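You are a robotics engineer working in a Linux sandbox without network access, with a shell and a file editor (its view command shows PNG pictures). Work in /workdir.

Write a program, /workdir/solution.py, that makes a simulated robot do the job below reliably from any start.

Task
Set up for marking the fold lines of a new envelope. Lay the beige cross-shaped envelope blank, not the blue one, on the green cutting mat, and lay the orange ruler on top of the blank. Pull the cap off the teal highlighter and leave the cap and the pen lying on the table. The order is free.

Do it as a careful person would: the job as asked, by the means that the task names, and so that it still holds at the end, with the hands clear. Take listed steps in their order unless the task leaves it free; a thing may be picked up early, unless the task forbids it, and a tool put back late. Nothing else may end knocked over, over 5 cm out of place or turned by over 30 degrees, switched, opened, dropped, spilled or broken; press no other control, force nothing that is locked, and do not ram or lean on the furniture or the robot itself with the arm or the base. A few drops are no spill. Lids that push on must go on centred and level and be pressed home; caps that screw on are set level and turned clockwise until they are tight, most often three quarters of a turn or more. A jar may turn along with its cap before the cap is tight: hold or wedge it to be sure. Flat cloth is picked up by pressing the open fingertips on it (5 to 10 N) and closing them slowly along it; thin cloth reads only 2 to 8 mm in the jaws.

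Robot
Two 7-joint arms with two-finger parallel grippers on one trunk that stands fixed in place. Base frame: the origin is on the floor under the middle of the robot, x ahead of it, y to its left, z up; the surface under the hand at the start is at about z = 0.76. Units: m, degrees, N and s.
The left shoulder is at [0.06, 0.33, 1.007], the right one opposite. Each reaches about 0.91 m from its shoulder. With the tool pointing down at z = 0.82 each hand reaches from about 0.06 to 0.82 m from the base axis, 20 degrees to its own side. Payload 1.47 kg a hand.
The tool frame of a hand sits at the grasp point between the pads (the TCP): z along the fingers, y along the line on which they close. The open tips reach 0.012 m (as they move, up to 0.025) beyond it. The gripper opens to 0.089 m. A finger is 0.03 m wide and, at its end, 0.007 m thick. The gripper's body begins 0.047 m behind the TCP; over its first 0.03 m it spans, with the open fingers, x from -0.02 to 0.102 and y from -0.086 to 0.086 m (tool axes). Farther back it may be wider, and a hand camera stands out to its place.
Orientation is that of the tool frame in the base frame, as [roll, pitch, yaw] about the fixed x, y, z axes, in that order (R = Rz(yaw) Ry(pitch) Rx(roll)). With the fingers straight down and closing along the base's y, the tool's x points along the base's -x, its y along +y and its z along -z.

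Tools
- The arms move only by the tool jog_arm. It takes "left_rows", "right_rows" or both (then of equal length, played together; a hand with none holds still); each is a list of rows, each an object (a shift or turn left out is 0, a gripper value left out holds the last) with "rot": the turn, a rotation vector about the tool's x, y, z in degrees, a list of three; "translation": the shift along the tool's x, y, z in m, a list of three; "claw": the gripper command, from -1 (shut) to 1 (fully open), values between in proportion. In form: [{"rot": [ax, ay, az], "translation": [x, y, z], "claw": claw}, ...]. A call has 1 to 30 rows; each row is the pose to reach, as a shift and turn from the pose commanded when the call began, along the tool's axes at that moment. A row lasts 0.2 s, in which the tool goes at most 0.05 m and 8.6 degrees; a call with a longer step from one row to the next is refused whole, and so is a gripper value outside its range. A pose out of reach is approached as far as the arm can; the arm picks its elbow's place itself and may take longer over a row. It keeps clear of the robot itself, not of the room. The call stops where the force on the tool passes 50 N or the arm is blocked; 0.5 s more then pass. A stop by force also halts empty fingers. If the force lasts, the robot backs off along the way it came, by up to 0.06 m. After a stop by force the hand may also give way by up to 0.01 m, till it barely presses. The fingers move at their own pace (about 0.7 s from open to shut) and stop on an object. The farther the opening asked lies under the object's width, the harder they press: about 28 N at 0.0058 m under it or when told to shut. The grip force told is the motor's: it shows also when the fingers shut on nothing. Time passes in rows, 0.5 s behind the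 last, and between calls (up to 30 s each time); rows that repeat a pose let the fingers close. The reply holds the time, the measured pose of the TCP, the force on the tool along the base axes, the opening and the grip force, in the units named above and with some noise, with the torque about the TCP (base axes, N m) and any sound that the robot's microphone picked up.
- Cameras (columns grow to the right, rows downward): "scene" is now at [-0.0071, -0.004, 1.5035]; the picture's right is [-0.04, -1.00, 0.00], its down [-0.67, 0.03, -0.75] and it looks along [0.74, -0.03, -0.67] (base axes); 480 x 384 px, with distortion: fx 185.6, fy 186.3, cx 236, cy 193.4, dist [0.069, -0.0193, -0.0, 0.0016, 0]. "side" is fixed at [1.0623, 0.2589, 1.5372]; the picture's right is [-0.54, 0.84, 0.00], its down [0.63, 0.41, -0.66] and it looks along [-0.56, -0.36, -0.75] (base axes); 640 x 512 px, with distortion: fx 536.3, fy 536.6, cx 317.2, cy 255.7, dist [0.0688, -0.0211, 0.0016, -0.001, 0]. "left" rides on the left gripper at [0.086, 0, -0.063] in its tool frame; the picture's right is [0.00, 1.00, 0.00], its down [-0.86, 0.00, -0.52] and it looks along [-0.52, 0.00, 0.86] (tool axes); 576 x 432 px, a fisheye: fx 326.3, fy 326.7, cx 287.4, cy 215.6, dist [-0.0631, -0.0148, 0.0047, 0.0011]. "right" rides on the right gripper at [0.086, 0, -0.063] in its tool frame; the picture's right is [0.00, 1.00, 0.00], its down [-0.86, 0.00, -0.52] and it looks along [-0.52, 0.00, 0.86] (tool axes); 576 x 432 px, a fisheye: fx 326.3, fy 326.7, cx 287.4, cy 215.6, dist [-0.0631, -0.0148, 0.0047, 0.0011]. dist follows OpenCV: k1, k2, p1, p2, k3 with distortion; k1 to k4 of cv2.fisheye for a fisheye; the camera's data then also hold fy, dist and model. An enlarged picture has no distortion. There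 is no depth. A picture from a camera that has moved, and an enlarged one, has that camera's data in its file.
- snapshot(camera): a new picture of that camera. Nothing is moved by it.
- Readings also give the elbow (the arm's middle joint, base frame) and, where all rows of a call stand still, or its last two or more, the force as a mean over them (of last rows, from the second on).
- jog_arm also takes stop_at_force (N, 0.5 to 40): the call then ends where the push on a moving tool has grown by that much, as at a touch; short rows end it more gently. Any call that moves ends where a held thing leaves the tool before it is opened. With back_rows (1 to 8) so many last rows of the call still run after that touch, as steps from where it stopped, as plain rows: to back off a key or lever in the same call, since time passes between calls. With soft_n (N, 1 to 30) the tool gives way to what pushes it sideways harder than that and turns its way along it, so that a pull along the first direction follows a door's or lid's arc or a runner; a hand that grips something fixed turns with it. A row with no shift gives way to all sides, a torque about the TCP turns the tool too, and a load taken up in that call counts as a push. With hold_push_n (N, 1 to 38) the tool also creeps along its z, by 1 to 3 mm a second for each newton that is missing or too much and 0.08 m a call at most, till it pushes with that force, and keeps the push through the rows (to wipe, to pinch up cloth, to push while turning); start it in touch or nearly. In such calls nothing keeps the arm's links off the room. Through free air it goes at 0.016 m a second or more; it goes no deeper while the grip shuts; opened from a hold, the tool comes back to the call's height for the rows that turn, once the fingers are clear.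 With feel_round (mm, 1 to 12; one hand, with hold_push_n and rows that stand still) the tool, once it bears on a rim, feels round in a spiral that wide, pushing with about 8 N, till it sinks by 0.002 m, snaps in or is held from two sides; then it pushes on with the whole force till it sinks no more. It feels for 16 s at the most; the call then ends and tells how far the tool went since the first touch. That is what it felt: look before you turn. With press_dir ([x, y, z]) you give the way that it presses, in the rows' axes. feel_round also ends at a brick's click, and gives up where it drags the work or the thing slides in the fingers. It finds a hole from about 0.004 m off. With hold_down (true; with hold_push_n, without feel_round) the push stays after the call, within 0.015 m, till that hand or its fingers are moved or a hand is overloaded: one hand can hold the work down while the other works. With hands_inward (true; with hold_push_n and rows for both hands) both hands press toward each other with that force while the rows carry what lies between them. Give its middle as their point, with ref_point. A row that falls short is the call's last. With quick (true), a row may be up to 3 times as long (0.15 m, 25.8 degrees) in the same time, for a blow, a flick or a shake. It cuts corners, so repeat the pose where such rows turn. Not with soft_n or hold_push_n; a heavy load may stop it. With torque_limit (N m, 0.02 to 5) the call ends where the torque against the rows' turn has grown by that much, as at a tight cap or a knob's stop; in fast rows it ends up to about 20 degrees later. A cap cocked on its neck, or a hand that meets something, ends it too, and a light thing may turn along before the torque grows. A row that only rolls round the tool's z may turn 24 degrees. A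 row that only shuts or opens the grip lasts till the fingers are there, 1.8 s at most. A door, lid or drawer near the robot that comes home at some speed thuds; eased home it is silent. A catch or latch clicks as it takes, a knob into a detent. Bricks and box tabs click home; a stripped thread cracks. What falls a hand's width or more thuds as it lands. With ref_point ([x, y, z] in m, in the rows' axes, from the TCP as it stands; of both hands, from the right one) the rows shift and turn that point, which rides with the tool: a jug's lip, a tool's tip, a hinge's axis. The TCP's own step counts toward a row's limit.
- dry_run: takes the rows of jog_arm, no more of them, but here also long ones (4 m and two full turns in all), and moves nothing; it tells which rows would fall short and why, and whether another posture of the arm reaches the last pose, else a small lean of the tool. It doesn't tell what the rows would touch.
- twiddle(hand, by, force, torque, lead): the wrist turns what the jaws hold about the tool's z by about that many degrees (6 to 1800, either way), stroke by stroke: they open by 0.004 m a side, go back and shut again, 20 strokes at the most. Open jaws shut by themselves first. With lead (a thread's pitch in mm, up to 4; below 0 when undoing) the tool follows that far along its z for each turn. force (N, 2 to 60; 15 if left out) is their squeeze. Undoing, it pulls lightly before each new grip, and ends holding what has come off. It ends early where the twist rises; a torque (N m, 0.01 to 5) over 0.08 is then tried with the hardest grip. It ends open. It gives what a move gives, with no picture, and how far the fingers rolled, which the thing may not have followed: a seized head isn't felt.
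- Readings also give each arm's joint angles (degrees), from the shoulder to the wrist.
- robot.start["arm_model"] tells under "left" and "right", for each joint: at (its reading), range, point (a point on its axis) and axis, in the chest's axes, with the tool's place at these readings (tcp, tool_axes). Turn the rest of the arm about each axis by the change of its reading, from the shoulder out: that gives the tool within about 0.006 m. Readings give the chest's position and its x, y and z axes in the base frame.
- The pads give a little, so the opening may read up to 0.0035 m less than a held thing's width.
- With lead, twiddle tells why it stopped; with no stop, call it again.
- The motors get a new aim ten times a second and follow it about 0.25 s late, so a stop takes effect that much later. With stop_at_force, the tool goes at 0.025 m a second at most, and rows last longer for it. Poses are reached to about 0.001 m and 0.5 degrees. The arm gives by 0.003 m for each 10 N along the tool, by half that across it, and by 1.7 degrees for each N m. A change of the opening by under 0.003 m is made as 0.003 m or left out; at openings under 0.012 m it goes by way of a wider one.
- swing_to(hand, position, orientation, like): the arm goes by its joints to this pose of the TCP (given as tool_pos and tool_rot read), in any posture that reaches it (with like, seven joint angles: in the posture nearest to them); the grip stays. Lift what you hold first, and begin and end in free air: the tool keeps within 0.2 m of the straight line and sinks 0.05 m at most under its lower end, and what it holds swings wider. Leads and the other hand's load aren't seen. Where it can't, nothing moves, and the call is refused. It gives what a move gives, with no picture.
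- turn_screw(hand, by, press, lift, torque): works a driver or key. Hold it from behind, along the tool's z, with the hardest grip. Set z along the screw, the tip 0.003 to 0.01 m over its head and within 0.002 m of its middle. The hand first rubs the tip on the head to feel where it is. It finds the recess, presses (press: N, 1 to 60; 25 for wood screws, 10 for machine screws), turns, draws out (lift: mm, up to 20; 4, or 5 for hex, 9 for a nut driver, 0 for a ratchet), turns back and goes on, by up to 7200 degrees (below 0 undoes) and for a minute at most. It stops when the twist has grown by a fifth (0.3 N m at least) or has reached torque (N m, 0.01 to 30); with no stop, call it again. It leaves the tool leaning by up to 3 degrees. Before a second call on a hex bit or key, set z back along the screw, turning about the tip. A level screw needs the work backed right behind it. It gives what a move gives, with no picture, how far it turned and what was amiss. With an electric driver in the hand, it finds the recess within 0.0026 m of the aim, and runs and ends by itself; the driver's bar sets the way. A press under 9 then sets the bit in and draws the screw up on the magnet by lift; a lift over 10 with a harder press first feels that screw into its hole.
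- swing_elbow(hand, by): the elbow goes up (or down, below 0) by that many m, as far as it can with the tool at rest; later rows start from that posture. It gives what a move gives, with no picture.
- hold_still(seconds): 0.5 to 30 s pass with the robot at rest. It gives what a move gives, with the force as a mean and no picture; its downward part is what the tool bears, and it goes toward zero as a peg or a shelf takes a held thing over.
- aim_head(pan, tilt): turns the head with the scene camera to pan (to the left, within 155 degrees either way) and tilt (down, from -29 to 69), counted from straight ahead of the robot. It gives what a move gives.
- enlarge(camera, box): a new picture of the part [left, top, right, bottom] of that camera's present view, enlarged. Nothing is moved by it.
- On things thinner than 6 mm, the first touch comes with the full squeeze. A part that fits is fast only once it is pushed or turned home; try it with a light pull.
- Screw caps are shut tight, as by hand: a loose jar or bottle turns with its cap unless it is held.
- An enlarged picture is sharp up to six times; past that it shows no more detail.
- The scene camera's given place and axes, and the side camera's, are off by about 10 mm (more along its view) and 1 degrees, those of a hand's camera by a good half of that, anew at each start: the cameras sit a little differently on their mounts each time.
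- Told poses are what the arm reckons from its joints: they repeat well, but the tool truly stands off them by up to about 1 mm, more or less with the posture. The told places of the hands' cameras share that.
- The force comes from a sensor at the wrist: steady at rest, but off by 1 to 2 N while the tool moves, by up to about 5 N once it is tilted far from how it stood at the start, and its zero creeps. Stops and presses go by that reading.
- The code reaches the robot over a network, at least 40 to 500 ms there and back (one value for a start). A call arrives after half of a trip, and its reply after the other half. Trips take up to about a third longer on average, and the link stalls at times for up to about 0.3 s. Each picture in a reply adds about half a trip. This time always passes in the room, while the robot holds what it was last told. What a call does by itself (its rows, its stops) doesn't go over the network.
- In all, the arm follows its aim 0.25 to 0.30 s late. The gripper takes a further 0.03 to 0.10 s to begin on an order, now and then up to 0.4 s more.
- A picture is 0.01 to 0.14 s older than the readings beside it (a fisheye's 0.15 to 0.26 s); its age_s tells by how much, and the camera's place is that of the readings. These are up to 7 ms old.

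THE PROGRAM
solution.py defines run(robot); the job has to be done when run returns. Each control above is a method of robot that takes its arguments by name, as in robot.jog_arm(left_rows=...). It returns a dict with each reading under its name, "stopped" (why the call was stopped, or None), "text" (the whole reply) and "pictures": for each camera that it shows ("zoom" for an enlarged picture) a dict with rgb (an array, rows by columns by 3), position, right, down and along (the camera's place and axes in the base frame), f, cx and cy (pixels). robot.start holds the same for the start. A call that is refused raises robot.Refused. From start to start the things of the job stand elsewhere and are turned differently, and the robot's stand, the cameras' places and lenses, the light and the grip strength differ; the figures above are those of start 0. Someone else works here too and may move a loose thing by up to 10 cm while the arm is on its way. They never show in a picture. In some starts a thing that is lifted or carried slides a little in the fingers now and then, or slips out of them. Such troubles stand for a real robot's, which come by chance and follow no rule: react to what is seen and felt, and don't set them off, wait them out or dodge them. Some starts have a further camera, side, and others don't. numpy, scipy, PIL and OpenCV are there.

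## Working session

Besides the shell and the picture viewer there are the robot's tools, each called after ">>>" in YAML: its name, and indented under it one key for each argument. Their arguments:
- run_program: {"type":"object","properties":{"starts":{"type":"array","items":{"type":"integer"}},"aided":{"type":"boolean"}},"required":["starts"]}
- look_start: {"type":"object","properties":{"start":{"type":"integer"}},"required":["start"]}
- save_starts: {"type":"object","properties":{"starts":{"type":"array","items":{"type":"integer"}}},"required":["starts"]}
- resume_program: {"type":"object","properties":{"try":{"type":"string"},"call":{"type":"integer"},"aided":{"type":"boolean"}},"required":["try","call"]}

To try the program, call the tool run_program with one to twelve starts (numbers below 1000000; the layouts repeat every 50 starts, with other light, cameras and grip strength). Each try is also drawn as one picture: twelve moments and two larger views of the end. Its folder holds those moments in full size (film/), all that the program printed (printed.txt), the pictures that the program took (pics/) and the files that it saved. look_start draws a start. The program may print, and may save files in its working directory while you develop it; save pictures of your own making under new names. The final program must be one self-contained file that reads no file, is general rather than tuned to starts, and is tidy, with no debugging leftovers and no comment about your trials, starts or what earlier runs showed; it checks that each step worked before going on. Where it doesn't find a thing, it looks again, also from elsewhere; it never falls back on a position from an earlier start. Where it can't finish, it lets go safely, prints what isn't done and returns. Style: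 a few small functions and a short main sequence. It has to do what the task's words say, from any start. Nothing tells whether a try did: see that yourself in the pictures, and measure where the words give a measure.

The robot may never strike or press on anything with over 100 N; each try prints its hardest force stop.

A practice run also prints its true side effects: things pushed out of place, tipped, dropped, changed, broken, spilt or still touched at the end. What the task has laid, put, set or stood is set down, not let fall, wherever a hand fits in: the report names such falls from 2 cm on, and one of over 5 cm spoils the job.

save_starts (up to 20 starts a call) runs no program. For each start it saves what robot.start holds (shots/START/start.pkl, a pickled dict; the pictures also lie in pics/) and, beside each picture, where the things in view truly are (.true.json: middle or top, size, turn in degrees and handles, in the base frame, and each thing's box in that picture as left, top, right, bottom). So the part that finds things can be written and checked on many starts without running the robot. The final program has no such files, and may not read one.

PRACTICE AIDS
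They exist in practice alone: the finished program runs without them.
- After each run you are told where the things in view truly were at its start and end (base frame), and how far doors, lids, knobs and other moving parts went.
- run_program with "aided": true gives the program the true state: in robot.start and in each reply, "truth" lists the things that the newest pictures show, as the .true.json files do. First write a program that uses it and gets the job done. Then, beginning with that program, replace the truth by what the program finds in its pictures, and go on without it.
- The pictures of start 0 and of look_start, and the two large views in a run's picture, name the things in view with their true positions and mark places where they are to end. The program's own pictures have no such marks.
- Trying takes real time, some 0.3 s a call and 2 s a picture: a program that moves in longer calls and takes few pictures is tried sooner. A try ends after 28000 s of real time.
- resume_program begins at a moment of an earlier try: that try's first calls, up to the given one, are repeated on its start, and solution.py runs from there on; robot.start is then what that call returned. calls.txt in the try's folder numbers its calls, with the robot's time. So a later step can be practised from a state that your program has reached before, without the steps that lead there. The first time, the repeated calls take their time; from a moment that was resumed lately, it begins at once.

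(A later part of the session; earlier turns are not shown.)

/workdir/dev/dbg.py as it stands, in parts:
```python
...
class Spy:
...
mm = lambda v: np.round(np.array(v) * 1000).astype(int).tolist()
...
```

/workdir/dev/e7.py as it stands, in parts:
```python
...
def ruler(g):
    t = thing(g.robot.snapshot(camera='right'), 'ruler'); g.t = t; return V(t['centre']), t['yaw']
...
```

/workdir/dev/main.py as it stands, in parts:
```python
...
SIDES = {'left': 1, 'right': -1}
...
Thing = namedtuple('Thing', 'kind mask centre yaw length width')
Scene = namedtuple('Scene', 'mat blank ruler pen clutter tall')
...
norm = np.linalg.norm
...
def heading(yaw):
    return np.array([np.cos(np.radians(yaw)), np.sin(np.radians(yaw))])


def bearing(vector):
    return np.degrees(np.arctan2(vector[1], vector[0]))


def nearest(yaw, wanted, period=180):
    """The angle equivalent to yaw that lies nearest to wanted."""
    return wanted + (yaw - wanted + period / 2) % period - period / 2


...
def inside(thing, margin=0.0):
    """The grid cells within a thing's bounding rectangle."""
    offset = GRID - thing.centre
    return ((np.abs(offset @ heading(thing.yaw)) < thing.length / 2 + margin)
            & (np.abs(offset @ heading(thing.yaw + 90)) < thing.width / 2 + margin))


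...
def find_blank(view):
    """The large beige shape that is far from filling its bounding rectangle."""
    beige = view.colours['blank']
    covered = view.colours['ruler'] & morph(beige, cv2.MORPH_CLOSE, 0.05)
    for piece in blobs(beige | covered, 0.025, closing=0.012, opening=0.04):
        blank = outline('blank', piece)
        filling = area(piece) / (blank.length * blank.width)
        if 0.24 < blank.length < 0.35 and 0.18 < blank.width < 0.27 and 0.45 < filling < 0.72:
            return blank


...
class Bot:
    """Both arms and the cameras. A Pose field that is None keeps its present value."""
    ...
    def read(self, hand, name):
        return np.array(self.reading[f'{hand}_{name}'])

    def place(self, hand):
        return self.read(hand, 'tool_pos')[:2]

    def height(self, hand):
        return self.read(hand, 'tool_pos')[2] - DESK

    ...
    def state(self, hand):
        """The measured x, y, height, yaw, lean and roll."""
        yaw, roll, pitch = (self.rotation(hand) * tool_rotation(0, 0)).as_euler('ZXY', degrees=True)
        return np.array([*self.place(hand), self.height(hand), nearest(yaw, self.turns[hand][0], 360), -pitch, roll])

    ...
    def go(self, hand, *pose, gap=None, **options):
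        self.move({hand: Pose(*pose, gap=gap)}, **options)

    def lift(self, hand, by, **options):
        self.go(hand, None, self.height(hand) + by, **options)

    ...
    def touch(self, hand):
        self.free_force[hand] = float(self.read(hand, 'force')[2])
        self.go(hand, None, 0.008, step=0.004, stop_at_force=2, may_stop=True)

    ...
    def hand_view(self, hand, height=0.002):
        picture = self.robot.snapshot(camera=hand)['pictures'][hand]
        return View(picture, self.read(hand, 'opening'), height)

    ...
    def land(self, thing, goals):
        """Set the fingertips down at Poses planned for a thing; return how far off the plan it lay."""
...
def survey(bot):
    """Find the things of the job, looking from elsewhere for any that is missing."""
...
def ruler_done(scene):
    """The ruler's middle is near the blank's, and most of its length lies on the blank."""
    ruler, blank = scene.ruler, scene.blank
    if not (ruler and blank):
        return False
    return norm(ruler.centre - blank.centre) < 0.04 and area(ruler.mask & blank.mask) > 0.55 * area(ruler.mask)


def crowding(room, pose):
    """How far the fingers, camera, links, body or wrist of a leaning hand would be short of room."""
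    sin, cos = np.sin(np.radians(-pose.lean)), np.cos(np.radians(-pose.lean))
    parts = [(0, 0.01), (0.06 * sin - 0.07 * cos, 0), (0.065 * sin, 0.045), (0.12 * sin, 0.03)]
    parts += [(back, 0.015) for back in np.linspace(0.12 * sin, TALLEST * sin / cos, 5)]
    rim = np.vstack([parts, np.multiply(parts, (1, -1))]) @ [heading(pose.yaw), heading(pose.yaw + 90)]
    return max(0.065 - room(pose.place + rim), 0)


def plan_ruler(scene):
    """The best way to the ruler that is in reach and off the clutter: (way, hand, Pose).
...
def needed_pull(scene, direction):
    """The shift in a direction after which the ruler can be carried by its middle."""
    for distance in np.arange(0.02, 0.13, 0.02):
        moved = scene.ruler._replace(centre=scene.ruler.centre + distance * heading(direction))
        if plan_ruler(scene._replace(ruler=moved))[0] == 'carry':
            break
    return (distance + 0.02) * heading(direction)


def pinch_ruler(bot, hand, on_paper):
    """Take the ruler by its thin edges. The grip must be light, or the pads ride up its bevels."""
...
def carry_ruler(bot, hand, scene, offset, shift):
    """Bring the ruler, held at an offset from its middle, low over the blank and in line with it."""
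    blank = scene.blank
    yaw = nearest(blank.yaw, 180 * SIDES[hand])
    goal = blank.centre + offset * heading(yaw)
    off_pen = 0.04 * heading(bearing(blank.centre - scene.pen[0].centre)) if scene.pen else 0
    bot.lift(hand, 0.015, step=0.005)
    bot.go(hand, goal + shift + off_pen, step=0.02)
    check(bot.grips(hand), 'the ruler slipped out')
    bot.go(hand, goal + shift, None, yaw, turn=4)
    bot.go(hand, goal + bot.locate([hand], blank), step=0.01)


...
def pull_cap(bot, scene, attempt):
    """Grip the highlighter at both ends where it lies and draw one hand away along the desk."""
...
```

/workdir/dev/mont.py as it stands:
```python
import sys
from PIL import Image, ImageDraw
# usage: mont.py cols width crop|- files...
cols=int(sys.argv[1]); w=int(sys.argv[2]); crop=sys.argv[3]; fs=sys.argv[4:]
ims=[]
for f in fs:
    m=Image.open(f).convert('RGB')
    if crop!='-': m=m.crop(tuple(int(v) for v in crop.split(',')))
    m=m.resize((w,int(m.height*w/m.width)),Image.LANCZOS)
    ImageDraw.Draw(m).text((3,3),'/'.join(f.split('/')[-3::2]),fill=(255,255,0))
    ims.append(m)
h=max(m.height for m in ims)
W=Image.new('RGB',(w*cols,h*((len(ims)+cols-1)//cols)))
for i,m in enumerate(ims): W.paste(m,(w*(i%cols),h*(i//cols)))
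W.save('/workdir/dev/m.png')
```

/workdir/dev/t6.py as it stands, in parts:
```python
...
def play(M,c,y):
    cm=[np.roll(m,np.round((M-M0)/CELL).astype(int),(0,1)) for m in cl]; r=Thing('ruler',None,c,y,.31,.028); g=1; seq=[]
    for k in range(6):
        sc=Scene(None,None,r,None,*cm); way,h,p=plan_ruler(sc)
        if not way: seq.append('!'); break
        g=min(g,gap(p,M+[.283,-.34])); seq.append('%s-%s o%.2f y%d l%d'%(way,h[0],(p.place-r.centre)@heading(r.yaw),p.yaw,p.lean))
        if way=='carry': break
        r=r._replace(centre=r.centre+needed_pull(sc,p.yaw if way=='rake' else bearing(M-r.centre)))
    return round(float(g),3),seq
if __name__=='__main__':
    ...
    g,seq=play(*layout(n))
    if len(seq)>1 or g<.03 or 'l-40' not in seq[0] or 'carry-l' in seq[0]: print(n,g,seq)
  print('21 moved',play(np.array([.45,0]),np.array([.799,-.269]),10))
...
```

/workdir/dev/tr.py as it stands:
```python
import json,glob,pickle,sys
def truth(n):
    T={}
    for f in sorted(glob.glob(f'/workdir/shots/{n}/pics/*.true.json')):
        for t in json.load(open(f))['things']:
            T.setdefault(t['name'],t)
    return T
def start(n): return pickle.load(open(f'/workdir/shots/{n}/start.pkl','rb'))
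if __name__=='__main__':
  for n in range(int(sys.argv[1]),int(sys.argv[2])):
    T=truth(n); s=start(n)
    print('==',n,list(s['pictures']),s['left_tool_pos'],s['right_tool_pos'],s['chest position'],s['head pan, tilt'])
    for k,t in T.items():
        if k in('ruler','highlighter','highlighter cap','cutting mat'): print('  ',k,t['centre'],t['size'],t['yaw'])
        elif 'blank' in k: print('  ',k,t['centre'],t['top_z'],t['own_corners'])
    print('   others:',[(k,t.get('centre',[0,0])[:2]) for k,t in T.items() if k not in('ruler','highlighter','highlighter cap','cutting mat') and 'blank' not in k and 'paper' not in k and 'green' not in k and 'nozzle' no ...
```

View /workdir/dev/m.png

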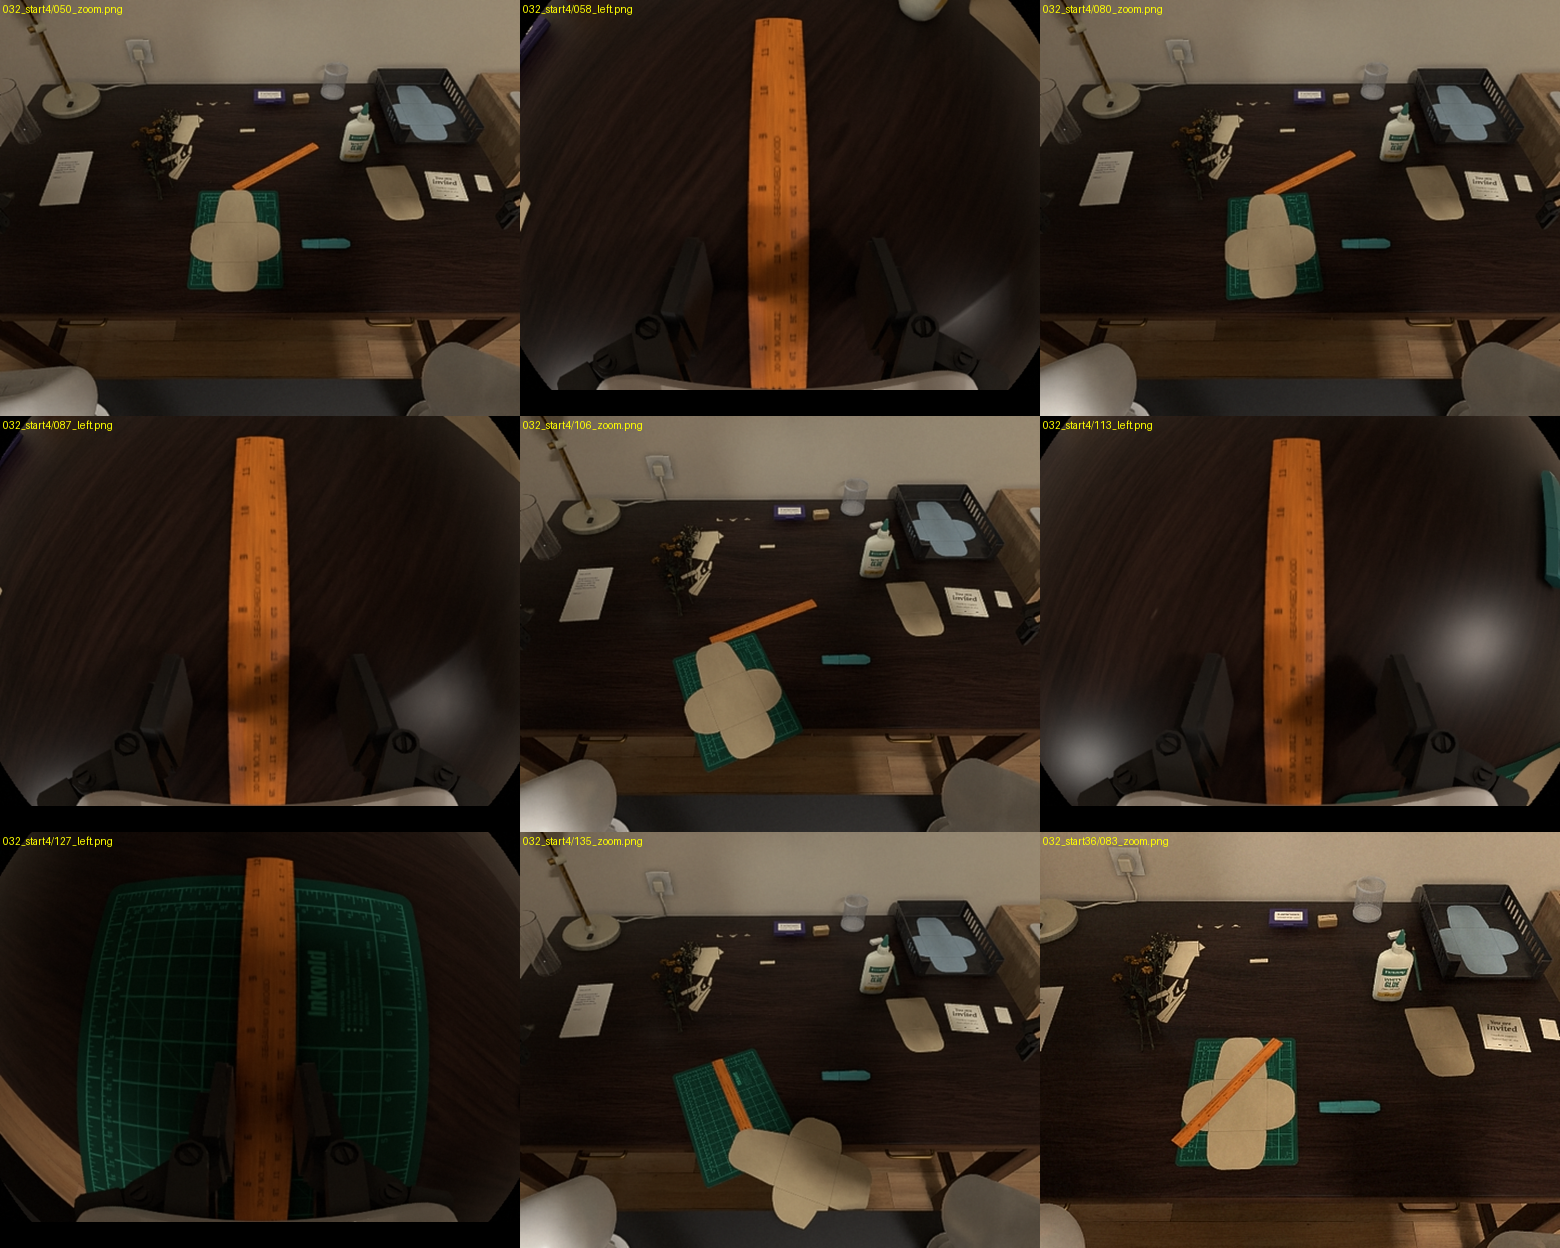

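```bash
cd /workdir; for d in runs/010* runs/011* runs/012*; do echo == $d; cut -c1-160 $d/printed.txt | head -24; done; python - <<'E'
import sys; sys.path.insert(0,'dev')
from tr import *
print(truth(4)['ruler']); print(truth(4)['cutting mat']); print(truth(1)['cutting mat'])
print([ (n,truth(n)['cutting mat']['size'][2]) for n in range(40) if 'cutting mat' in truth(n)])
print([ (n,truth(n)['ruler']['size']) for n in range(40)][:12])
E
```

```text
== runs/010_start10
(6, 0.025, 0, 0, 1) p 24.2 7.2 36.4 0.7 |c 25.4 6.4 25.2 1.0 |l 38.1 0.2 24.5 0.1 |0.762
(6, 0.022, 0, 0, 1) p 24.0 6.4 36.0 0.3 |c 26.1 7.7 22.0 3.6 |l 40.0 0.2 20.6 0.1 |0.762
(15, 0.026, 0, 0, 0) p 24.2 16.0 36.7 3.2 |c 25.4 1.9 25.9 0.1 |l 42.6 0.3 25.5 0.1 |0.762
(15, 0.024, 0, 0, 0) p 23.9 15.0 37.1 3.0 |c 25.9 2.8 24.5 0.0 |l 42.8 0.2 24.5 0.0 |0.762
(15, 0.021, 0, 0, 1) p 23.8 14.6 36.4 1.2 |c 26.8 3.1 19.6 0.1 |l 42.9 0.1 19.6 0.0 |0.762
(15, 0, 0, 0, 1) p 24.0 16.1 36.7 3.4 |c 26.6 5.4 0.0 21.2 |l 42.0 0.0 0.0 22.3 |0.762
(25, 0.024, 0, 0, 1) p 23.5 23.2 38.5 4.0 |c 25.6 9.5 24.1 0.1 |l 26.3 2.0 24.1 0.0 LEFT|0.762
(8, 0.025, -5, 0, 0) p 25.2 8.0 36.4 0.7 |c 26.7 9.6 24.1 6.1 |l 33.1 0.0 24.8 0.1 LEFT|0.762
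(8, 0.025, -20, 0, 0) p 28.0 9.2 36.4 1.2 |c 29.2 7.8 27.6 1.4 |l 30.1 2.2 25.2 0.1 LEFT|0.762
(8, 0.025, -45, 0, 0) p 27.8 8.7 36.4 1.0 |c 29.9 1.4 24.8 0.0 LEFT|l 46.9 0.0 24.5 0.1 |0.762
(15, 0.023, -30, 0, 1) p 28.2 12.9 36.4 1.7 |c 29.1 15.8 26.9 15.4 |l 36.4 -0.3 26.2 15.4 |0.769
(8, 0.025, 0, 2, 0) p 25.0 8.6 36.7 1.3 |c 25.3 8.7 25.2 2.4 |l 37.6 0.3 24.8 0.0 |0.762
(8, 0.025, 0, -2, 0) p 24.2 7.2 36.4 1.3 |c 25.4 9.2 25.5 3.1 |l 36.7 0.3 24.5 0.2 |0.762
(15, 0.023, 0, 1.2, 1) p 24.4 16.2 36.7 3.3 |c 25.3 13.0 21.7 7.8 |l 33.5 0.4 22.7 0.1 LEFT|0.762
(15, 0.023, 0, -1.2, 1) p 24.5 14.0 28.0 0.1 |c 27.3 17.5 19.9 18.8 |l 26.9 1.6 19.9 0.1 LEFT|0.762
== runs/011_start10
(15, 0.023, -30, 0, 1) p 28.4 13.9 36.0 0.8 |c 29.1 15.7 26.2 15.9 |l 32.9 0.1 23.1 0.0 stopped in row 4 (righ|0.762
(8, 0.023, -30, 0, 1) p 28.6 8.4 36.7 1.3 |c 30.3 2.2 24.1 1.2 stopped in row 2 (righ|l 30.6 0.5 23.1 0.7 stopped in row 1 (righ|0.762
(4, 0.023, -30, 0, 1) p 28.6 4.1 36.7 0.3 |c 31.0 6.2 20.3 3.3 |l 38.1 -0.2 23.1 0.1 stopped in row 4 (righ|0.762
(15, 0, -30, 0, 1) p 28.6 14.2 36.7 2.4 |c 30.8 12.5 0.0 21.8 |l 38.3 -0.6 0.0 22.8 stopped in row 5 (righ|0.762
(15, 0.023, -30, 0, 0) p 28.6 12.3 33.3 0.1 |c 29.2 16.5 24.8 14.2 |l 36.6 -0.1 23.1 0.0 stopped in row 5 (righ|0.762
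(15, 0.023, -15, 0, 1) p 27.6 12.2 33.3 0.1 |c 28.0 15.3 26.2 15.5 |l 34.8 0.1 26.2 15.5 |0.769
(15, 0.023, -45, 0, 1) p 27.9 12.7 36.7 0.3 |c 28.4 15.3 26.9 15.5 |l 36.4 -0.3 25.9 16.0 |0.769
(10, 0.02, -30, 0, 1) p 28.4 10.5 36.7 2.1 |c 30.6 13.0 21.3 14.0 |l 31.4 3.0 19.9 0.1 stopped in row 3 (righ|0.762
(15, 0.023, 20, 0, 1) p 27.6 15.0 37.1 3.1 |c 29.9 8.3 20.3 3.8 |l 36.5 0.9 22.7 0.2 stopped in row 4 (righ|0.762
(15, 0.023, -8, 0, 1) p 25.8 14.9 36.7 3.1 |c 27.1 16.0 24.5 15.0 |l 30.8 0.1 23.1 0.0 stopped in row 5 (righ|0.762
(15, 0.023, -30, 2, 1) p 29.3 15.7 37.1 2.8 |c 30.0 0.7 22.7 0.3 stopped in row 2 (righ|l 47.9 0.5 22.7 0.0 |0.762
(15, 0.023, -30, -2, 1) p 28.2 14.5 36.7 1.7 |c 30.0 16.7 24.5 15.0 |l 32.4 0.9 23.4 0.2 stopped in row 5 (righ|0.762
== runs/012_start10
(14, 0.0272, -20) p 27.8 12.9 35.3 0.6 |-0.215|c 28.5 13.3 26.9 5.7 |l 37.1 -0.1 27.6 0.1 STOP|0.762
(14, 0.0262, -20) p 28.0 15.0 35.7 3.1 |-0.246|c 28.6 14.2 27.3 3.1 |l 37.4 -0.1 27.3 2.7 |0.771
(14, 0.024, -20) p 27.9 15.3 36.0 2.6 |-0.295|c 30.0 0.7 24.1 0.1 STOP|l 31.3 0.1 24.1 0.1 STOP|0.762
(6, 0.0272, -20) p 28.1 6.2 35.3 0.4 |-0.143|c 28.6 6.8 26.9 6.9 |l 43.1 0.2 26.9 7.3 |0.776
(6, 0.0262, -20) p 28.1 6.7 35.7 1.8 |-0.137|c 28.5 5.3 27.3 1.2 |l 43.7 -0.3 27.3 1.7 |0.777
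(6, 0.024, -20) p 27.9 7.1 35.7 1.3 |-0.047|c 30.4 7.9 22.7 9.5 |l 30.4 0.6 23.1 0.1 STOP|0.762
(14, 0.0272, -45) p 27.8 15.1 36.0 1.2 |-0.196|c 28.6 1.0 27.6 0.1 STOP|l 45.8 -0.1 27.6 0.0 |0.762
(14, 0.0262, -45) p 27.9 11.8 35.3 0.7 |-0.201|c 29.3 2.6 25.9 0.0 STOP|l 30.9 0.1 25.9 0.1 STOP|0.762
(14, 0.024, -45) p 28.0 14.0 35.7 1.5 |-0.231|c 29.3 6.5 26.9 0.0 |l 30.1 1.4 24.5 0.0 STOP|0.762
(6, 0.0272, -45) p 28.0 6.5 35.7 0.1 |-0.124|c 28.6 7.5 27.3 8.1 |l 42.4 0.0 27.3 8.0 |0.775
(6, 0.0262, -45) p 28.2 6.8 34.7 1.1 |-0.115|c 28.5 6.6 27.3 2.5 |l 42.3 -0.1 27.3 1.5 |0.775
(6, 0.024, -45) p 28.0 6.9 35.3 0.0 |-0.016|c 29.9 1.8 24.1 0.0 STOP|l 47.1 0.0 24.1 0.1 |0.762
(14, 0.0272, -60) p 25.4 14.8 36.0 2.2 |-0.101|c 25.7 0.7 26.2 13.0 STOP|l 43.6 0.3 27.3 0.1 |0.762
(14, 0.0262, -60) p 25.4 14.2 36.0 1.8 |-0.291|c 25.6 12.7 27.3 24.2 |l 27.0 1.6 26.2 0.3 STOP|0.762
(14, 0.024, -60) p 25.3 13.6 35.7 0.7 |-0.257|c 27.0 16.0 21.3 0.1 |l 27.5 1.4 20.3 0.1 STOP|0.762
(6, 0.0272, -60) p 25.5 6.8 35.7 0.7 |-0.136|c 25.4 5.5 27.6 0.4 |l 40.5 0.3 27.6 0.1 |0.762
(6, 0.0262, -60) p 25.4 6.7 35.7 0.5 |-0.032|c 25.8 7.5 26.2 25.8 |l 26.9 1.3 26.2 0.1 STOP|0.762
(6, 0.024, -60) p 25.3 6.4 34.7 0.0 |-0.025|c 25.7 6.3 26.9 15.5 |l 32.6 0.6 24.1 0.1 STOP|0.762
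{'name': 'ruler', 'centre': [0.751, -0.064, 0.761], 'size': [0.31, 0.028, 0.003], 'yaw': 127.0, 'tilt': 0, 'foot_top_z': [0.76, 0.763], 'box': [96, 273, 212, 356]}
{'name': 'cutting mat', 'centre': [0.5, 0.05, 0.762], 'size': [0.3, 0.222, 0.002], 'yaw': 0.0, 'tilt': 0, 'foot_top_z': [0.76, 0.764], 'box': [73, 54, 270, 283]}
{'name': 'cutting mat', 'centre': [0.45, 0.05, 0.761], 'size': [0.3, 0.222, 0.002], 'yaw': 0.0, 'tilt': 0, 'foot_top_z': [0.76, 0.762], 'box': [61, 5, 277, 255]}
[(0, 0.002), (1, 0.002), (2, 0.002), (3, 0.002), (4, 0.002), (6, 0.002), (7, 0.002), (9, 0.002), (11, 0.002), (12, 0.002), (13, 0.002), (14, 0.002), (15, 0.002), (16, 0.002), (18, 0.002), (19, 0.002), (20, 0.002), (21, 0.002), (22, 0.002), (23, 0.002), (24, 0.002), (25, 0.002), (26, 0.002), (29, 0.002), (30, 0.002), (31, 0.002), (32, 0.002), (33, 0.002), (34, 0.002), (35, 0.002), (36, 0.002), (37, 0.002), (38, 0.002), (39, 0.002)]
[(0, [0.31, 0.028, 0.003]), (1, [0.31, 0.028, 0.003]), (2, [0.31, 0.028, 0.003]), (3, [0.31, 0.028, 0.003]), (4, [0.31, 0.028, 0.003]), (5, [0.31, 0.028, 0.003]), (6, [0.31, 0.028, 0.003]), (7, [0.31, 0.028, 0.003]), (8, [0.31, 0.028, 0.003]), (9, [0.31, 0.028, 0.003]), (10, [0.31, 0.028, 0.003]), (11, [0.31, 0.028, 0.003])]
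```

```bash
cd /workdir; cat > dev/e12.py <<'E'

def run(robot):
    robot = Spy(robot); bot = Bot(robot); h = 'left'
    def T(tag, cam='scene'):
        a = robot.enlarge(camera='scene', box=[200, 120, 320, 220]); t = {t['name']: t for t in a['truth']}
        r = t.get('ruler'); m = t.get('cutting mat')
        print(' ', tag, r and (mm(r['centre']), r['yaw'], r['tilt'], r['foot_top_z']), m and m['foot_top_z'], bot.read(h, 'finger_force'), bot.read(h, 'moment'))
        return r
    scene = survey(bot); way, h, pose = plan_ruler(scene)
    bot.land(scene.ruler, {h: pose}); pinch_ruler(bot, h, False); T('12')
    bot.lift(h, .015, step=.005, wait=3); T('27'); robot.snapshot(camera=h)
    bot.go(h, bot.place(h) + [.04, -.02], step=.01, wait=3, may_stop=True); T('away'); robot.snapshot(camera=h)
    bot.lift(h, .015, step=.005, wait=3, may_stop=True); T('42'); robot.snapshot(camera=h)
    for off in (0.03, 0.015, 0.008, -0.008, -0.02):
        bot.touch(h); bot.go(h, gap=.05); bot.lift(h, .015); r = T('down')
        c = np.array(r['centre'][:2]); y = nearest(r['yaw'], pose.yaw)
        bot.go(h, c + off * heading(y), None, y); bot.touch(h); print(off)
        try: pinch_ruler(bot, h, False)
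        except Setback as e: print(e); continue
        bot.lift(h, .015, step=.005, wait=3, may_stop=True); T('27'); robot.snapshot(camera=h)
        bot.hold_still = robot.hold_still(seconds=3); T('later')
E
cat dev/main.py dev/dbg.py dev/e12.py > solution.py
```

```text
(no output)
```

>>> resume_program:
  try: "032_start4"
  call: 39
  aided: true

```text
start 4: the program ran to its end; ended at 239 s after 128 calls; force stops 0; side effects: ruler is still touched; picture: runs/033_start4/film.png
truly, at the start (base frame, m): envelope blank middle [0.504, 0.317, 0.761], its own corners [[0.375, 0.388, 0.76], [0.357, 0.304, 0.76], [0.642, 0.25, 0.765], [0.657, 0.322, 0.765]], 100% lying open; green mat top [0.5, 0.05, 0.763], turned 0.0 degrees; ruler middle [0.751, -0.064, 0.761], turned 127.0 degrees; highlighter middle [0.47, -0.18, 0.768], turned -89.0 degrees; highlighter cap middle [0.469, -0.133, 0.769], turned 91.0 degrees; cutting mat middle [0.5, 0.05, 0.762], turned 0.0 degrees; glue nozzle middle [0.783, -0.29, 0.935], turned to 0.0 degrees (shut 0.0, open 180.0); long thin paper wedge middle [0.747, 0.219, 0.76], its own corners [[0.703, 0.242, 0.76], [0.699, 0.229, 0.76], [0.794, 0.201, 0.76], [0.793, 0.205, 0.76]], 100% lying open; right table drawer middle [0.487, -0.32, 0.664], slid to 0.0 (shut 0.0, open 0.31); long wide paper wedge middle [0.76, 0.226, 0.76], its own corners [[0.716, 0.258, 0.761], [0.703, 0.244, 0.76], [0.81, 0.201, 0.761], [0.716, 0.258, 0.761]], 100% lying open; left table drawer middle [0.487, 0.42, 0.664], slid to 0.0 (shut 0.0, open 0.31); finished envelope middle [0.667, -0.391, 0.761], its own corners [[0.555, -0.356, 0.76], [0.561, -0.442, 0.76], [0.644, -0.43, 0.761], [0.639, -0.356, 0.761]], 52% lying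 open; glue bottle middle [0.783, -0.29, 0.842], turned -90.0 degrees
truly, at the end (base frame, m): envelope blank middle [0.494, 0.054, 0.763], its own corners [[0.351, 0.094, 0.763], [0.352, 0.008, 0.763], [0.643, 0.019, 0.763], [0.642, 0.093, 0.763]], 100% lying open; green mat top [0.498, 0.05, 0.762], turned 0.0 degrees; ruler middle [0.79, -0.079, 0.782], turned 126.0 degrees; highlighter middle [0.47, -0.18, 0.768], turned -89.0 degrees; paper strip middle [0.92, 0.027, 0.76], its own corners [[0.912, 0.05, 0.76], [0.914, 0.004, 0.76], [0.927, 0.004, 0.76], [0.925, 0.05, 0.76]], 100% lying open; glue bottle middle [0.783, -0.29, 0.842], turned -90.0 degrees; glue nozzle middle [0.783, -0.29, 0.935], turned to 0.0 degrees (shut 0.0, open 180.0); bone folder middle [0.875, -0.325, 0.763], turned -8.0 degrees; rubber stamp middle [1.075, -0.16, 0.774], turned -82.0 degrees; paper strip middle [0.829, 0.205, 0.76], its own corners [[0.812, 0.21, 0.76], [0.81, 0.201, 0.76], [0.846, 0.202, 0.76], [0.846, 0.207, 0.76]], 100% lying open; pencil middle [0.89, -0.382, 0.764], turned -4.0 degrees; ink pad middle [1.1, -0.05, 0.766], turned -90.0 degrees; ink pad lid middle [1.102, -0.05, 0.774], turned to -0.0 degrees (shut 0.0, open 125.0); long thin paper wedge middle [0.747, 0.219, 0.76], its own corners [[0.703, 0.242, 0.76], [0.699, 0.229, 0.76], [0.794, 0.201, 0.76], [0.793, 0.205, 0.76]], 100% lying open; paper strip middle [0.781, 0.234, 0.76], its own corners [[0.753, 0.234, 0.76], [0.753, 0.234, 0.76], [0.804, 0.234, 0.76], [0.788, 0.241, 0.76]], 100% lying open; finished envelope middle [0.667, -0.391, 0.761], its own corners [[0.555, -0.356, 0.76], [0.561, -0.442, 0.76], [0.644, -0.43, 0.761], [0.639, -0.356, 0.761]], 52% lying open
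truly, parts that move: glue nozzle turns from 0 (shut) to 180 (open) degrees: 0 at the start, 0 to 0 on the way, 0 at the end; right table drawer slides from 0 (shut) to 310 (open) mm: 0 at the start, 0 to 0 on the way, 0 at the end; left table drawer slides from 0 (shut) to 310 (open) mm: 0 at the start, 0 to 0 on the way, 0 at the end; ink pad lid turns from 0 (shut) to 125 (open) degrees: -0 at the start, -0 to -0 on the way, -0 at the end

t66 m486,43,0 b485,46,1 r731,-69,-53 p461,-174,-89
  land {'l': ([0, 0], 127, -40)} r[20, 0]e[-1, -5] pinch 9s 8.1  12 ([749, -65, 762], 126.0, 0, [0.76, 0.763]) [0.76, 0.764] 8.1 [-0.03 -0.19  0.02]
  27 ([749, -65, 776], 126.0, 5, [0.76, 0.791]) [0.76, 0.764] 7.9 [-0.06 -0.07  0.06]
  away ([788, -86, 776], 126.0, 5, [0.76, 0.791]) None 7.6 [-0.05 -0.08  0.05]
  42 ([788, -86, 791], 126.0, 5, [0.774, 0.807]) [0.76, 0.762] 7.7 [-0.07 -0.1   0.05]
  down ([788, -85, 762], 126.0, 0, [0.76, 0.763]) None 0.0 [-0.08 -0.05  0.01]
0.03
 pinch 10s 5.3  27 ([787, -85, 779], 127.0, 0, [0.777, 0.78]) [0.76, 0.762] 5.7 [-0.05 -0.07  0.05]
  later ([787, -85, 779], 127.0, 0, [0.776, 0.781]) [0.76, 0.762] 5.7 [-0.05 -0.07  0.05]
  down ([788, -85, 762], 127.0, 0, [0.76, 0.763]) [0.76, 0.762] 0.0 [-0.06 -0.06  0.04]
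0.015
 pinch 19s 6.1  27 ([788, -84, 780], 125.0, 0, [0.778, 0.783]) [0.76, 0.762] 6.0 [-0.07 -0.1   0.06]
  later ([788, -84, 780], 125.0, 0, [0.778, 0.783]) [0.76, 0.762] 6.0 [-0.07 -0.1   0.06]
  down ([789, -84, 762], 125.0, 0, [0.76, 0.763]) [0.76, 0.762] 0.0 [-0.07 -0.03  0.02]
0.008
 pinch 13s 5.2  27 ([791, -81, 776], 125.0, 0, [0.774, 0.778]) None 5.1 [-0.05 -0.05  0.03]
  later ([791, -81, 776], 125.0, 0, [0.774, 0.778]) None 5.1 [-0.05 -0.05  0.03]
  down ([791, -81, 762], 125.0, 0, [0.76, 0.763]) None 0.1 [-0.03 -0.05  0.03]
-0.008
 pinch 10s 7.7  27 ([789, -81, 776], 126.0, 1, [0.774, 0.779]) None 7.8 [-0.05 -0.05  0.03]
  later ([789, -81, 776], 126.0, 1, [0.773, 0.779]) None 7.8 [-0.05 -0.05  0.03]
  down ([789, -81, 762], 126.0, 0, [0.76, 0.763]) None 0.0 [ 0.   -0.08  0.07]
-0.02
 pinch 16s 5.5  27 ([790, -79, 782], 126.0, 1, [0.779, 0.785]) None 6.2 [-0.01 -0.05  0.05]
  later ([790, -79, 782], 126.0, 1, [0.779, 0.786]) None 6.2 [-0.01 -0.05  0.05]
```

```bash
cd /workdir; grep -c "def at_mat" dev/main.py; python - <<'E'
s=open('dev/main.py').read()
def rep(a,b):
    global s
    assert s.count(a)==1,(a,s.count(a)); s=s.replace(a,b)
if 'def at_mat' not in s:
    rep('''    """The large beige shape that is far from filling its bounding rectangle."""''','''    """The large beige shape on the desk that is far from filling its bounding rectangle."""''')
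    rep('''        if 0.24 < blank.length < 0.35 and 0.18 < blank.width < 0.27 and 0.45 < filling < 0.72:
            return blank''','''        shaped = 0.24 < blank.length < 0.35 and 0.18 < blank.width < 0.27 and 0.45 < filling < 0.72
        if shaped and 0.24 < blank.centre[0] < 0.8:
            return blank''')
    rep('''def crowding(room, pose):''','''def at_mat(ruler, blank):
    """Whether the ruler reaches up to the laid blank and its mat, and so might slide under them."""
    return (inside(ruler) & inside(blank, 0.03)).any()


def crowding(room, pose):''')
    rep('''    """The shift in a direction after which the ruler can be carried by its middle."""
    for distance in np.arange(0.02, 0.13, 0.02):
        moved = scene.ruler._replace(centre=scene.ruler.centre + distance * heading(direction))
        if plan_ruler(scene._replace(ruler=moved))[0] == 'carry':
            break
    return (distance + 0.02) * heading(direction)
''','''    """The shift in a direction, short of the mat, after which the ruler can be carried by its middle."""
    for distance in np.arange(0.02, 0.13, 0.02):
        moved = scene.ruler._replace(centre=scene.ruler.centre + distance * heading(direction))
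        if at_mat(moved, scene.blank):
            return distance * heading(direction)
        if plan_ruler(scene._replace(ruler=moved))[0] == 'carry':
            break
    return (distance + 0.02) * heading(direction)
''')
    rep('''    blank = scene.blank
    yaw = nearest(blank.yaw, 180 * SIDES[hand])''','''    ruler, blank = scene.ruler, scene.blank
    if at_mat(ruler, blank) and norm(ruler.centre - blank.centre) > blank.width / 2:
        bot.go(hand, bot.place(hand) + 0.03 * heading(bearing(ruler.centre - blank.centre)), step=0.008)
    yaw = nearest(blank.yaw, 180 * SIDES[hand])''')
    open('dev/main.py','w').write(s)
t=open('dev/t6.py').read()
t=t.replace("sc=Scene(None,None,r,None,*cm)","sc=Scene(None,Thing('blank',None,M+[-.005,0],0,.29,.22),r,None,*cm)").replace("        if way=='carry': break","        if way=='carry':\n            if at_mat(r,sc.blank): seq[-1]+=' AT'\n            break").replace("or 'carry-l' in seq[0]","or 'AT' in seq[-1]")
open('dev/t6.py','w').write(t)
E
python dev/t6.py 200; cat dev/main.py dev/dbg.py > solution.py
```

```text
0
0 0.06 ['rake-r o0.00 y-177 l-45', 'carry-r o0.00 y-88 l-40']
4 0.15 ['carry-l o0.00 y127 l-40 AT']
5 0.15 ['rake-r o0.03 y-177 l-45', 'carry-l o0.00 y93 l-40']
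6 0.024 ['carry-r o0.00 y-185 l-40']
7 0.026 ['carry-r o0.00 y-186 l-40']
11 0.144 ['carry-r o0.00 y-128 l-40 AT']
13 0.066 ['rake-r o-0.02 y-197 l-45', 'carry-r o0.00 y-107 l-40']
19 0.133 ['carry-r o0.00 y-141 l-40 AT']
21 0.026 ['carry-r o0.03 y-167 l-40']
22 0.082 ['carry-r o0.00 y-108 l-20']
24 0.022 ['drag-r o-0.09 y-179 l-40', 'carry-r o0.00 y-180 l-40']
25 0.085 ['carry-r o-0.01 y-92 l-20']
27 0.253 ['carry-l o0.00 y133 l-40 AT']
29 0.138 ['carry-r o0.00 y-172 l-40 AT']
30 0.162 ['carry-r o0.00 y-128 l-40 AT']
31 0.126 ['carry-r o0.00 y-145 l-40 AT']
32 0.162 ['carry-l o0.00 y124 l-40 AT']
34 0.06 ['rake-r o-0.00 y-184 l-35', 'carry-r o0.00 y-93 l-40']
36 0.221 ['drag-l o-0.06 y104 l-40', 'carry-l o0.00 y104 l-40']
37 0.186 ['carry-l o0.00 y124 l-40 AT']
21 moved (0.018, ['drag-r o-0.13 y-169 l-52', 'carry-r o0.00 y-170 l-40'])
[0.45 0.05] [ 0.44 -0.01] -87 0.209 ['rake-l o-0.12 y183 l-55', 'rake-l o0.00 y183 l-35', 'carry-l o0.00 y93 l-40']
[0.5 0. ] [ 0.38 -0.15] -88 0.073 ['rake-r o0.00 y-178 l-55', 'rake-r o0.00 y-178 l-35', 'carry-r o0.00 y-88 l-20']
[0.5  0.05] [ 0.26 -0.24] -5 0.011 ['carry-r o-0.01 y-185 l-40']
[0.5 0. ] [ 0.41 -0.05] -88 0.065 ['rake-r o0.14 y-178 l-55', 'rake-r o0.00 y-178 l-35', 'carry-r o0.00 y-88 l-40']
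[0.45 0.05] [ 0.45 -0.18] 20 0.011 ['drag-r o-0.04 y-160 l-52', 'carry-r o-0.02 y-160 l-40']
[0.45 0.1 ] [ 0.41 -0.22] 21 -0.007 ['carry-r o-0.02 y-158 l-40']
[0.5  0.05] [ 0.4  -0.25] -5 0.01 ['drag-r o-0.13 y-185 l-40', 'carry-r o0.00 y-185 l-40']
[0.5  0.05] [ 0.41 -0.26] -5 0.005 ['drag-r o-0.13 y-185 l-40', 'carry-r o0.00 y-184 l-40']
[0.5 0. ] [ 0.41 -0.03] -88 0.089 ['rake-r o0.12 y-178 l-55', 'rake-r o0.00 y-178 l-35', 'carry-r o0.00 y-88 l-40 AT']
[0.45 0.05] [ 0.3  -0.22] 17 0.011 ['drag-r o-0.06 y-162 l-40', 'carry-r o0.00 y-163 l-40']
[0.45 0.05] [ 0.26 -0.28] 17 0.008 ['drag-r o-0.06 y-163 l-40', 'carry-r o0.00 y-163 l-40']
[0.4 0.1] [ 0.3  -0.23] 14 0.009 ['drag-r o-0.06 y-166 l-40', 'carry-r o0.00 y-165 l-40']
[0.45 0.05] [ 0.41 -0.1 ] -87 0.088 ['rake-r o0.06 y-177 l-55', 'drag-l o-0.07 y93 l-40', 'carry-l o0.00 y93 l-40']
Counter({'c': 123, 'dc': 45, 'rc': 27, 'rrc': 4, 'rdc': 1})
```

>>> resume_program:
  try: "032_start4"
  call: 39
  aided: true

```text
start 4: the program ran to its end; ended at 147 s after 49 calls; force stops 1, the hardest at 53 N; side effects: none; picture: runs/034_start4/film.png
truly, at the start (base frame, m): envelope blank middle [0.504, 0.317, 0.761], its own corners [[0.375, 0.388, 0.76], [0.357, 0.304, 0.76], [0.642, 0.25, 0.765], [0.657, 0.322, 0.765]], 100% lying open; green mat top [0.5, 0.05, 0.763], turned 0.0 degrees; ruler middle [0.751, -0.064, 0.761], turned 127.0 degrees; highlighter middle [0.47, -0.18, 0.768], turned -89.0 degrees; highlighter cap middle [0.469, -0.133, 0.769], turned 91.0 degrees; cutting mat middle [0.5, 0.05, 0.762], turned 0.0 degrees; glue nozzle middle [0.783, -0.29, 0.935], turned to 0.0 degrees (shut 0.0, open 180.0); long thin paper wedge middle [0.747, 0.219, 0.76], its own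 corners [[0.703, 0.242, 0.76], [0.699, 0.229, 0.76], [0.794, 0.201, 0.76], [0.793, 0.205, 0.76]], 100% lying open; right table drawer middle [0.487, -0.32, 0.664], slid to 0.0 (shut 0.0, open 0.31); long wide paper wedge middle [0.76, 0.226, 0.76], its own corners [[0.716, 0.258, 0.761], [0.703, 0.244, 0.76], [0.81, 0.201, 0.761], [0.716, 0.258, 0.761]], 100% lying open; left table drawer middle [0.487, 0.42, 0.664], slid to 0.0 (shut 0.0, open 0.31); finished envelope middle [0.667, -0.391, 0.761], its own corners [[0.555, -0.356, 0.76], [0.561, -0.442, 0.76], [0.644, -0.43, 0.761], [0.639, -0.356, 0.761]], 52% lying open; glue bottle middle [0.783, -0.29, 0.842], turned -90.0 degrees
truly, at the end (base frame, m): envelope blank middle [0.494, 0.052, 0.763], its own corners [[0.352, 0.094, 0.763], [0.352, 0.008, 0.763], [0.643, 0.015, 0.763], [0.642, 0.089, 0.763]], 100% lying open; green mat top [0.499, 0.05, 0.762], turned 0.0 degrees; ruler middle [0.501, 0.047, 0.764], turned -179.0 degrees; highlighter middle [0.475, -0.195, 0.768], turned -94.0 degrees; left table drawer middle [0.487, 0.42, 0.664], slid to 0.0 (shut 0.0, open 0.31); right table drawer middle [0.487, -0.32, 0.664], slid to 0.0 (shut 0.0, open 0.31); invitation card middle [0.67, -0.54, 0.76], its own corners [[0.623, -0.486, 0.76], [0.613, -0.583, 0.76], [0.716, -0.594, 0.76], [0.727, -0.497, 0.76]], 100% lying open; finished envelope middle [0.667, -0.391, 0.761], its own corners [[0.555, -0.356, 0.76], [0.561, -0.442, 0.76], [0.644, -0.43, 0.761], [0.639, -0.356, 0.761]], 52% lying open; letter middle [0.71, 0.55, 0.76], its own corners [[0.601, 0.593, 0.76], [0.61, 0.488, 0.76], [0.819, 0.507, 0.76], [0.81, 0.611, 0.76]], 100% lying open; highlighter cap middle [0.471, -0.137, 0.769], turned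 94.0 degrees; blank paper label middle [0.68, -0.65, 0.76], its own corners [[0.647, -0.662, 0.76], [0.706, -0.673, 0.76], [0.712, -0.638, 0.76], [0.653, -0.628, 0.76]], 100% lying open
truly, parts that move: glue nozzle turns from 0 (shut) to 180 (open) degrees: 0 at the start, 0 to 0 on the way, 0 at the end; right table drawer slides from 0 (shut) to 310 (open) mm: 0 at the start, 0 to 0 on the way, 0 at the end; left table drawer slides from 0 (shut) to 310 (open) mm: 0 at the start, 0 to 0 on the way, 0 at the end

t66 m486,43,0 b485,46,1 r731,-69,-53 p461,-175,-89
  land {'l': ([0, 0], 127, -40)} r[18, 0]e[-3, -5] r[16, 4]e[-5, -1] pinch 13s 5.3 b[20, 4]e[11, -3]
t115 m485,43,0 b483,45,0 r490,40,1 p461,-175,-89
  land {'l': ([-1, 48], 271, 20), 'r': ([1, -48], -269, 20)} p[10, 10]e[1, 7] p[12, -12]e[3, -15]Setback while pulling the cap off the highlighter: stopped in row 4 (right hand): the force on the tool passed its limit at 53 N (the readings are from after the stop); the commanded pose is now the measured one

t145 m485,43,0 b483,45,0 r490,40,1 p465,-211,88 p462,-138,-86
All done.
```

```bash
cd /workdir; tail -22 runs/034_start4/calls.txt | tr '\n' ';'; ls runs/034_start4/pics | grep png | tr '\n' ' '; ls runs/034_start4 runs/034_start4/film
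```

```text
66 107.5 s jog_arm;67 110.7 s jog_arm;68 115.6 s swing_to;69 116.8 s aim_head;70 117.0 s enlarge;71 121.8 s jog_arm;72 124.0 s jog_arm;73 124.2 s snapshot;74 124.6 s snapshot;75 126.4 s jog_arm;76 128.4 s jog_arm;77 130.5 s jog_arm;78 131.4 s jog_arm;79 132.8 s jog_arm;80 134.9 s jog_arm;81 136.2 s jog_arm;82 137.3 s jog_arm;83 138.7 s jog_arm;84 141.1 s jog_arm;85 145.1 s jog_arm;86 146.3 s aim_head;87 146.5 s enlarge;052_zoom.png 055_zoom.png 059_left.png 063_left.png 080_left.png 092_zoom.png 096_left.png 097_right.png 113_zoom.png runs/034_start4:
calls.txt
film
film.png
pics
printed.txt
solution.py

runs/034_start4/film:
00_64s.png
01_72s.png
02_77s.png
03_89s.png
04_97s.png
05_104s.png
06_111s.png
07_117s.png
08_124s.png
09_139s.png
10_146s.png
11_147s.png
```

View /workdir/runs/034_start4/film.png

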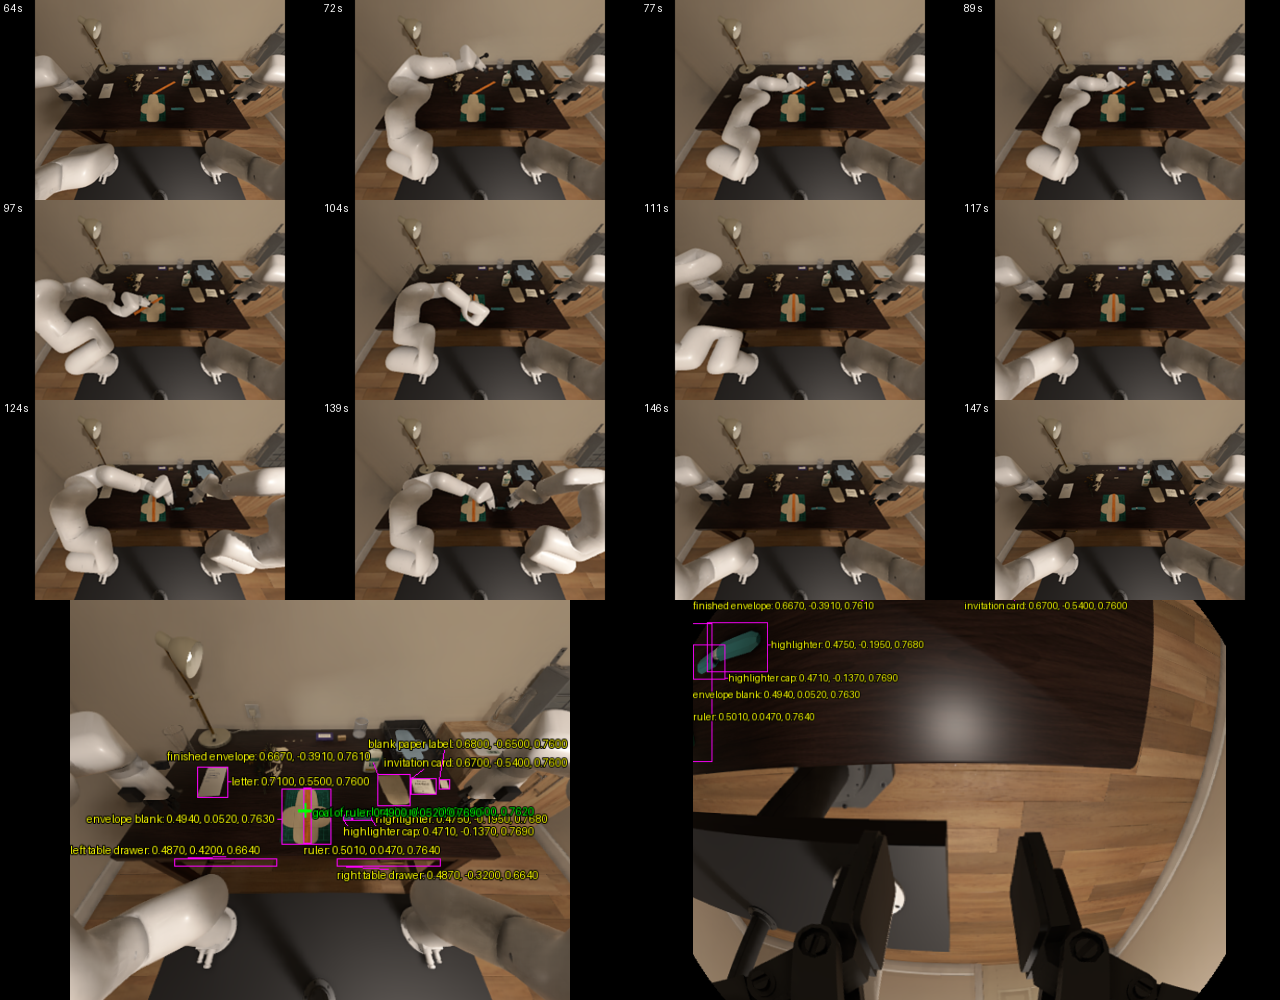

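```bash
cd /workdir; cat > dev/e13.py <<'E'

def run(robot):
    robot = Spy(robot); bot = Bot(robot)
    jog = Bot.jog
    def j(self, paths, goals, **o):
        t = jog(self, paths, goals, **o)
        if self.height('left') < .05: print(' ', *['%s%s F%s o%.1f g%.0f' % (h[0], np.round(self.state(h) * [1e3, 1e3, 1e3, 1, 1, 1], 1).tolist(), self.read(h, 'force').round().tolist(), 1e3 * self.read(h, 'opening'), self.read(h, 'finger_force')) for h in SIDES], (t or '')[:40])
        return t
    Bot.jog = j
    scene = survey(bot)
    try: pull_cap(bot, scene, 0)
    except Setback as e: print(e)
    bot.hand_view('left'); bot.hand_view('right')
    survey(bot)
E
cat dev/main.py dev/dbg.py dev/e13.py > solution.py; python dev/mont.py 3 520 - runs/034_start4/pics/{096_left,097_right,113_zoom}.png
```

```text
(no output)
```

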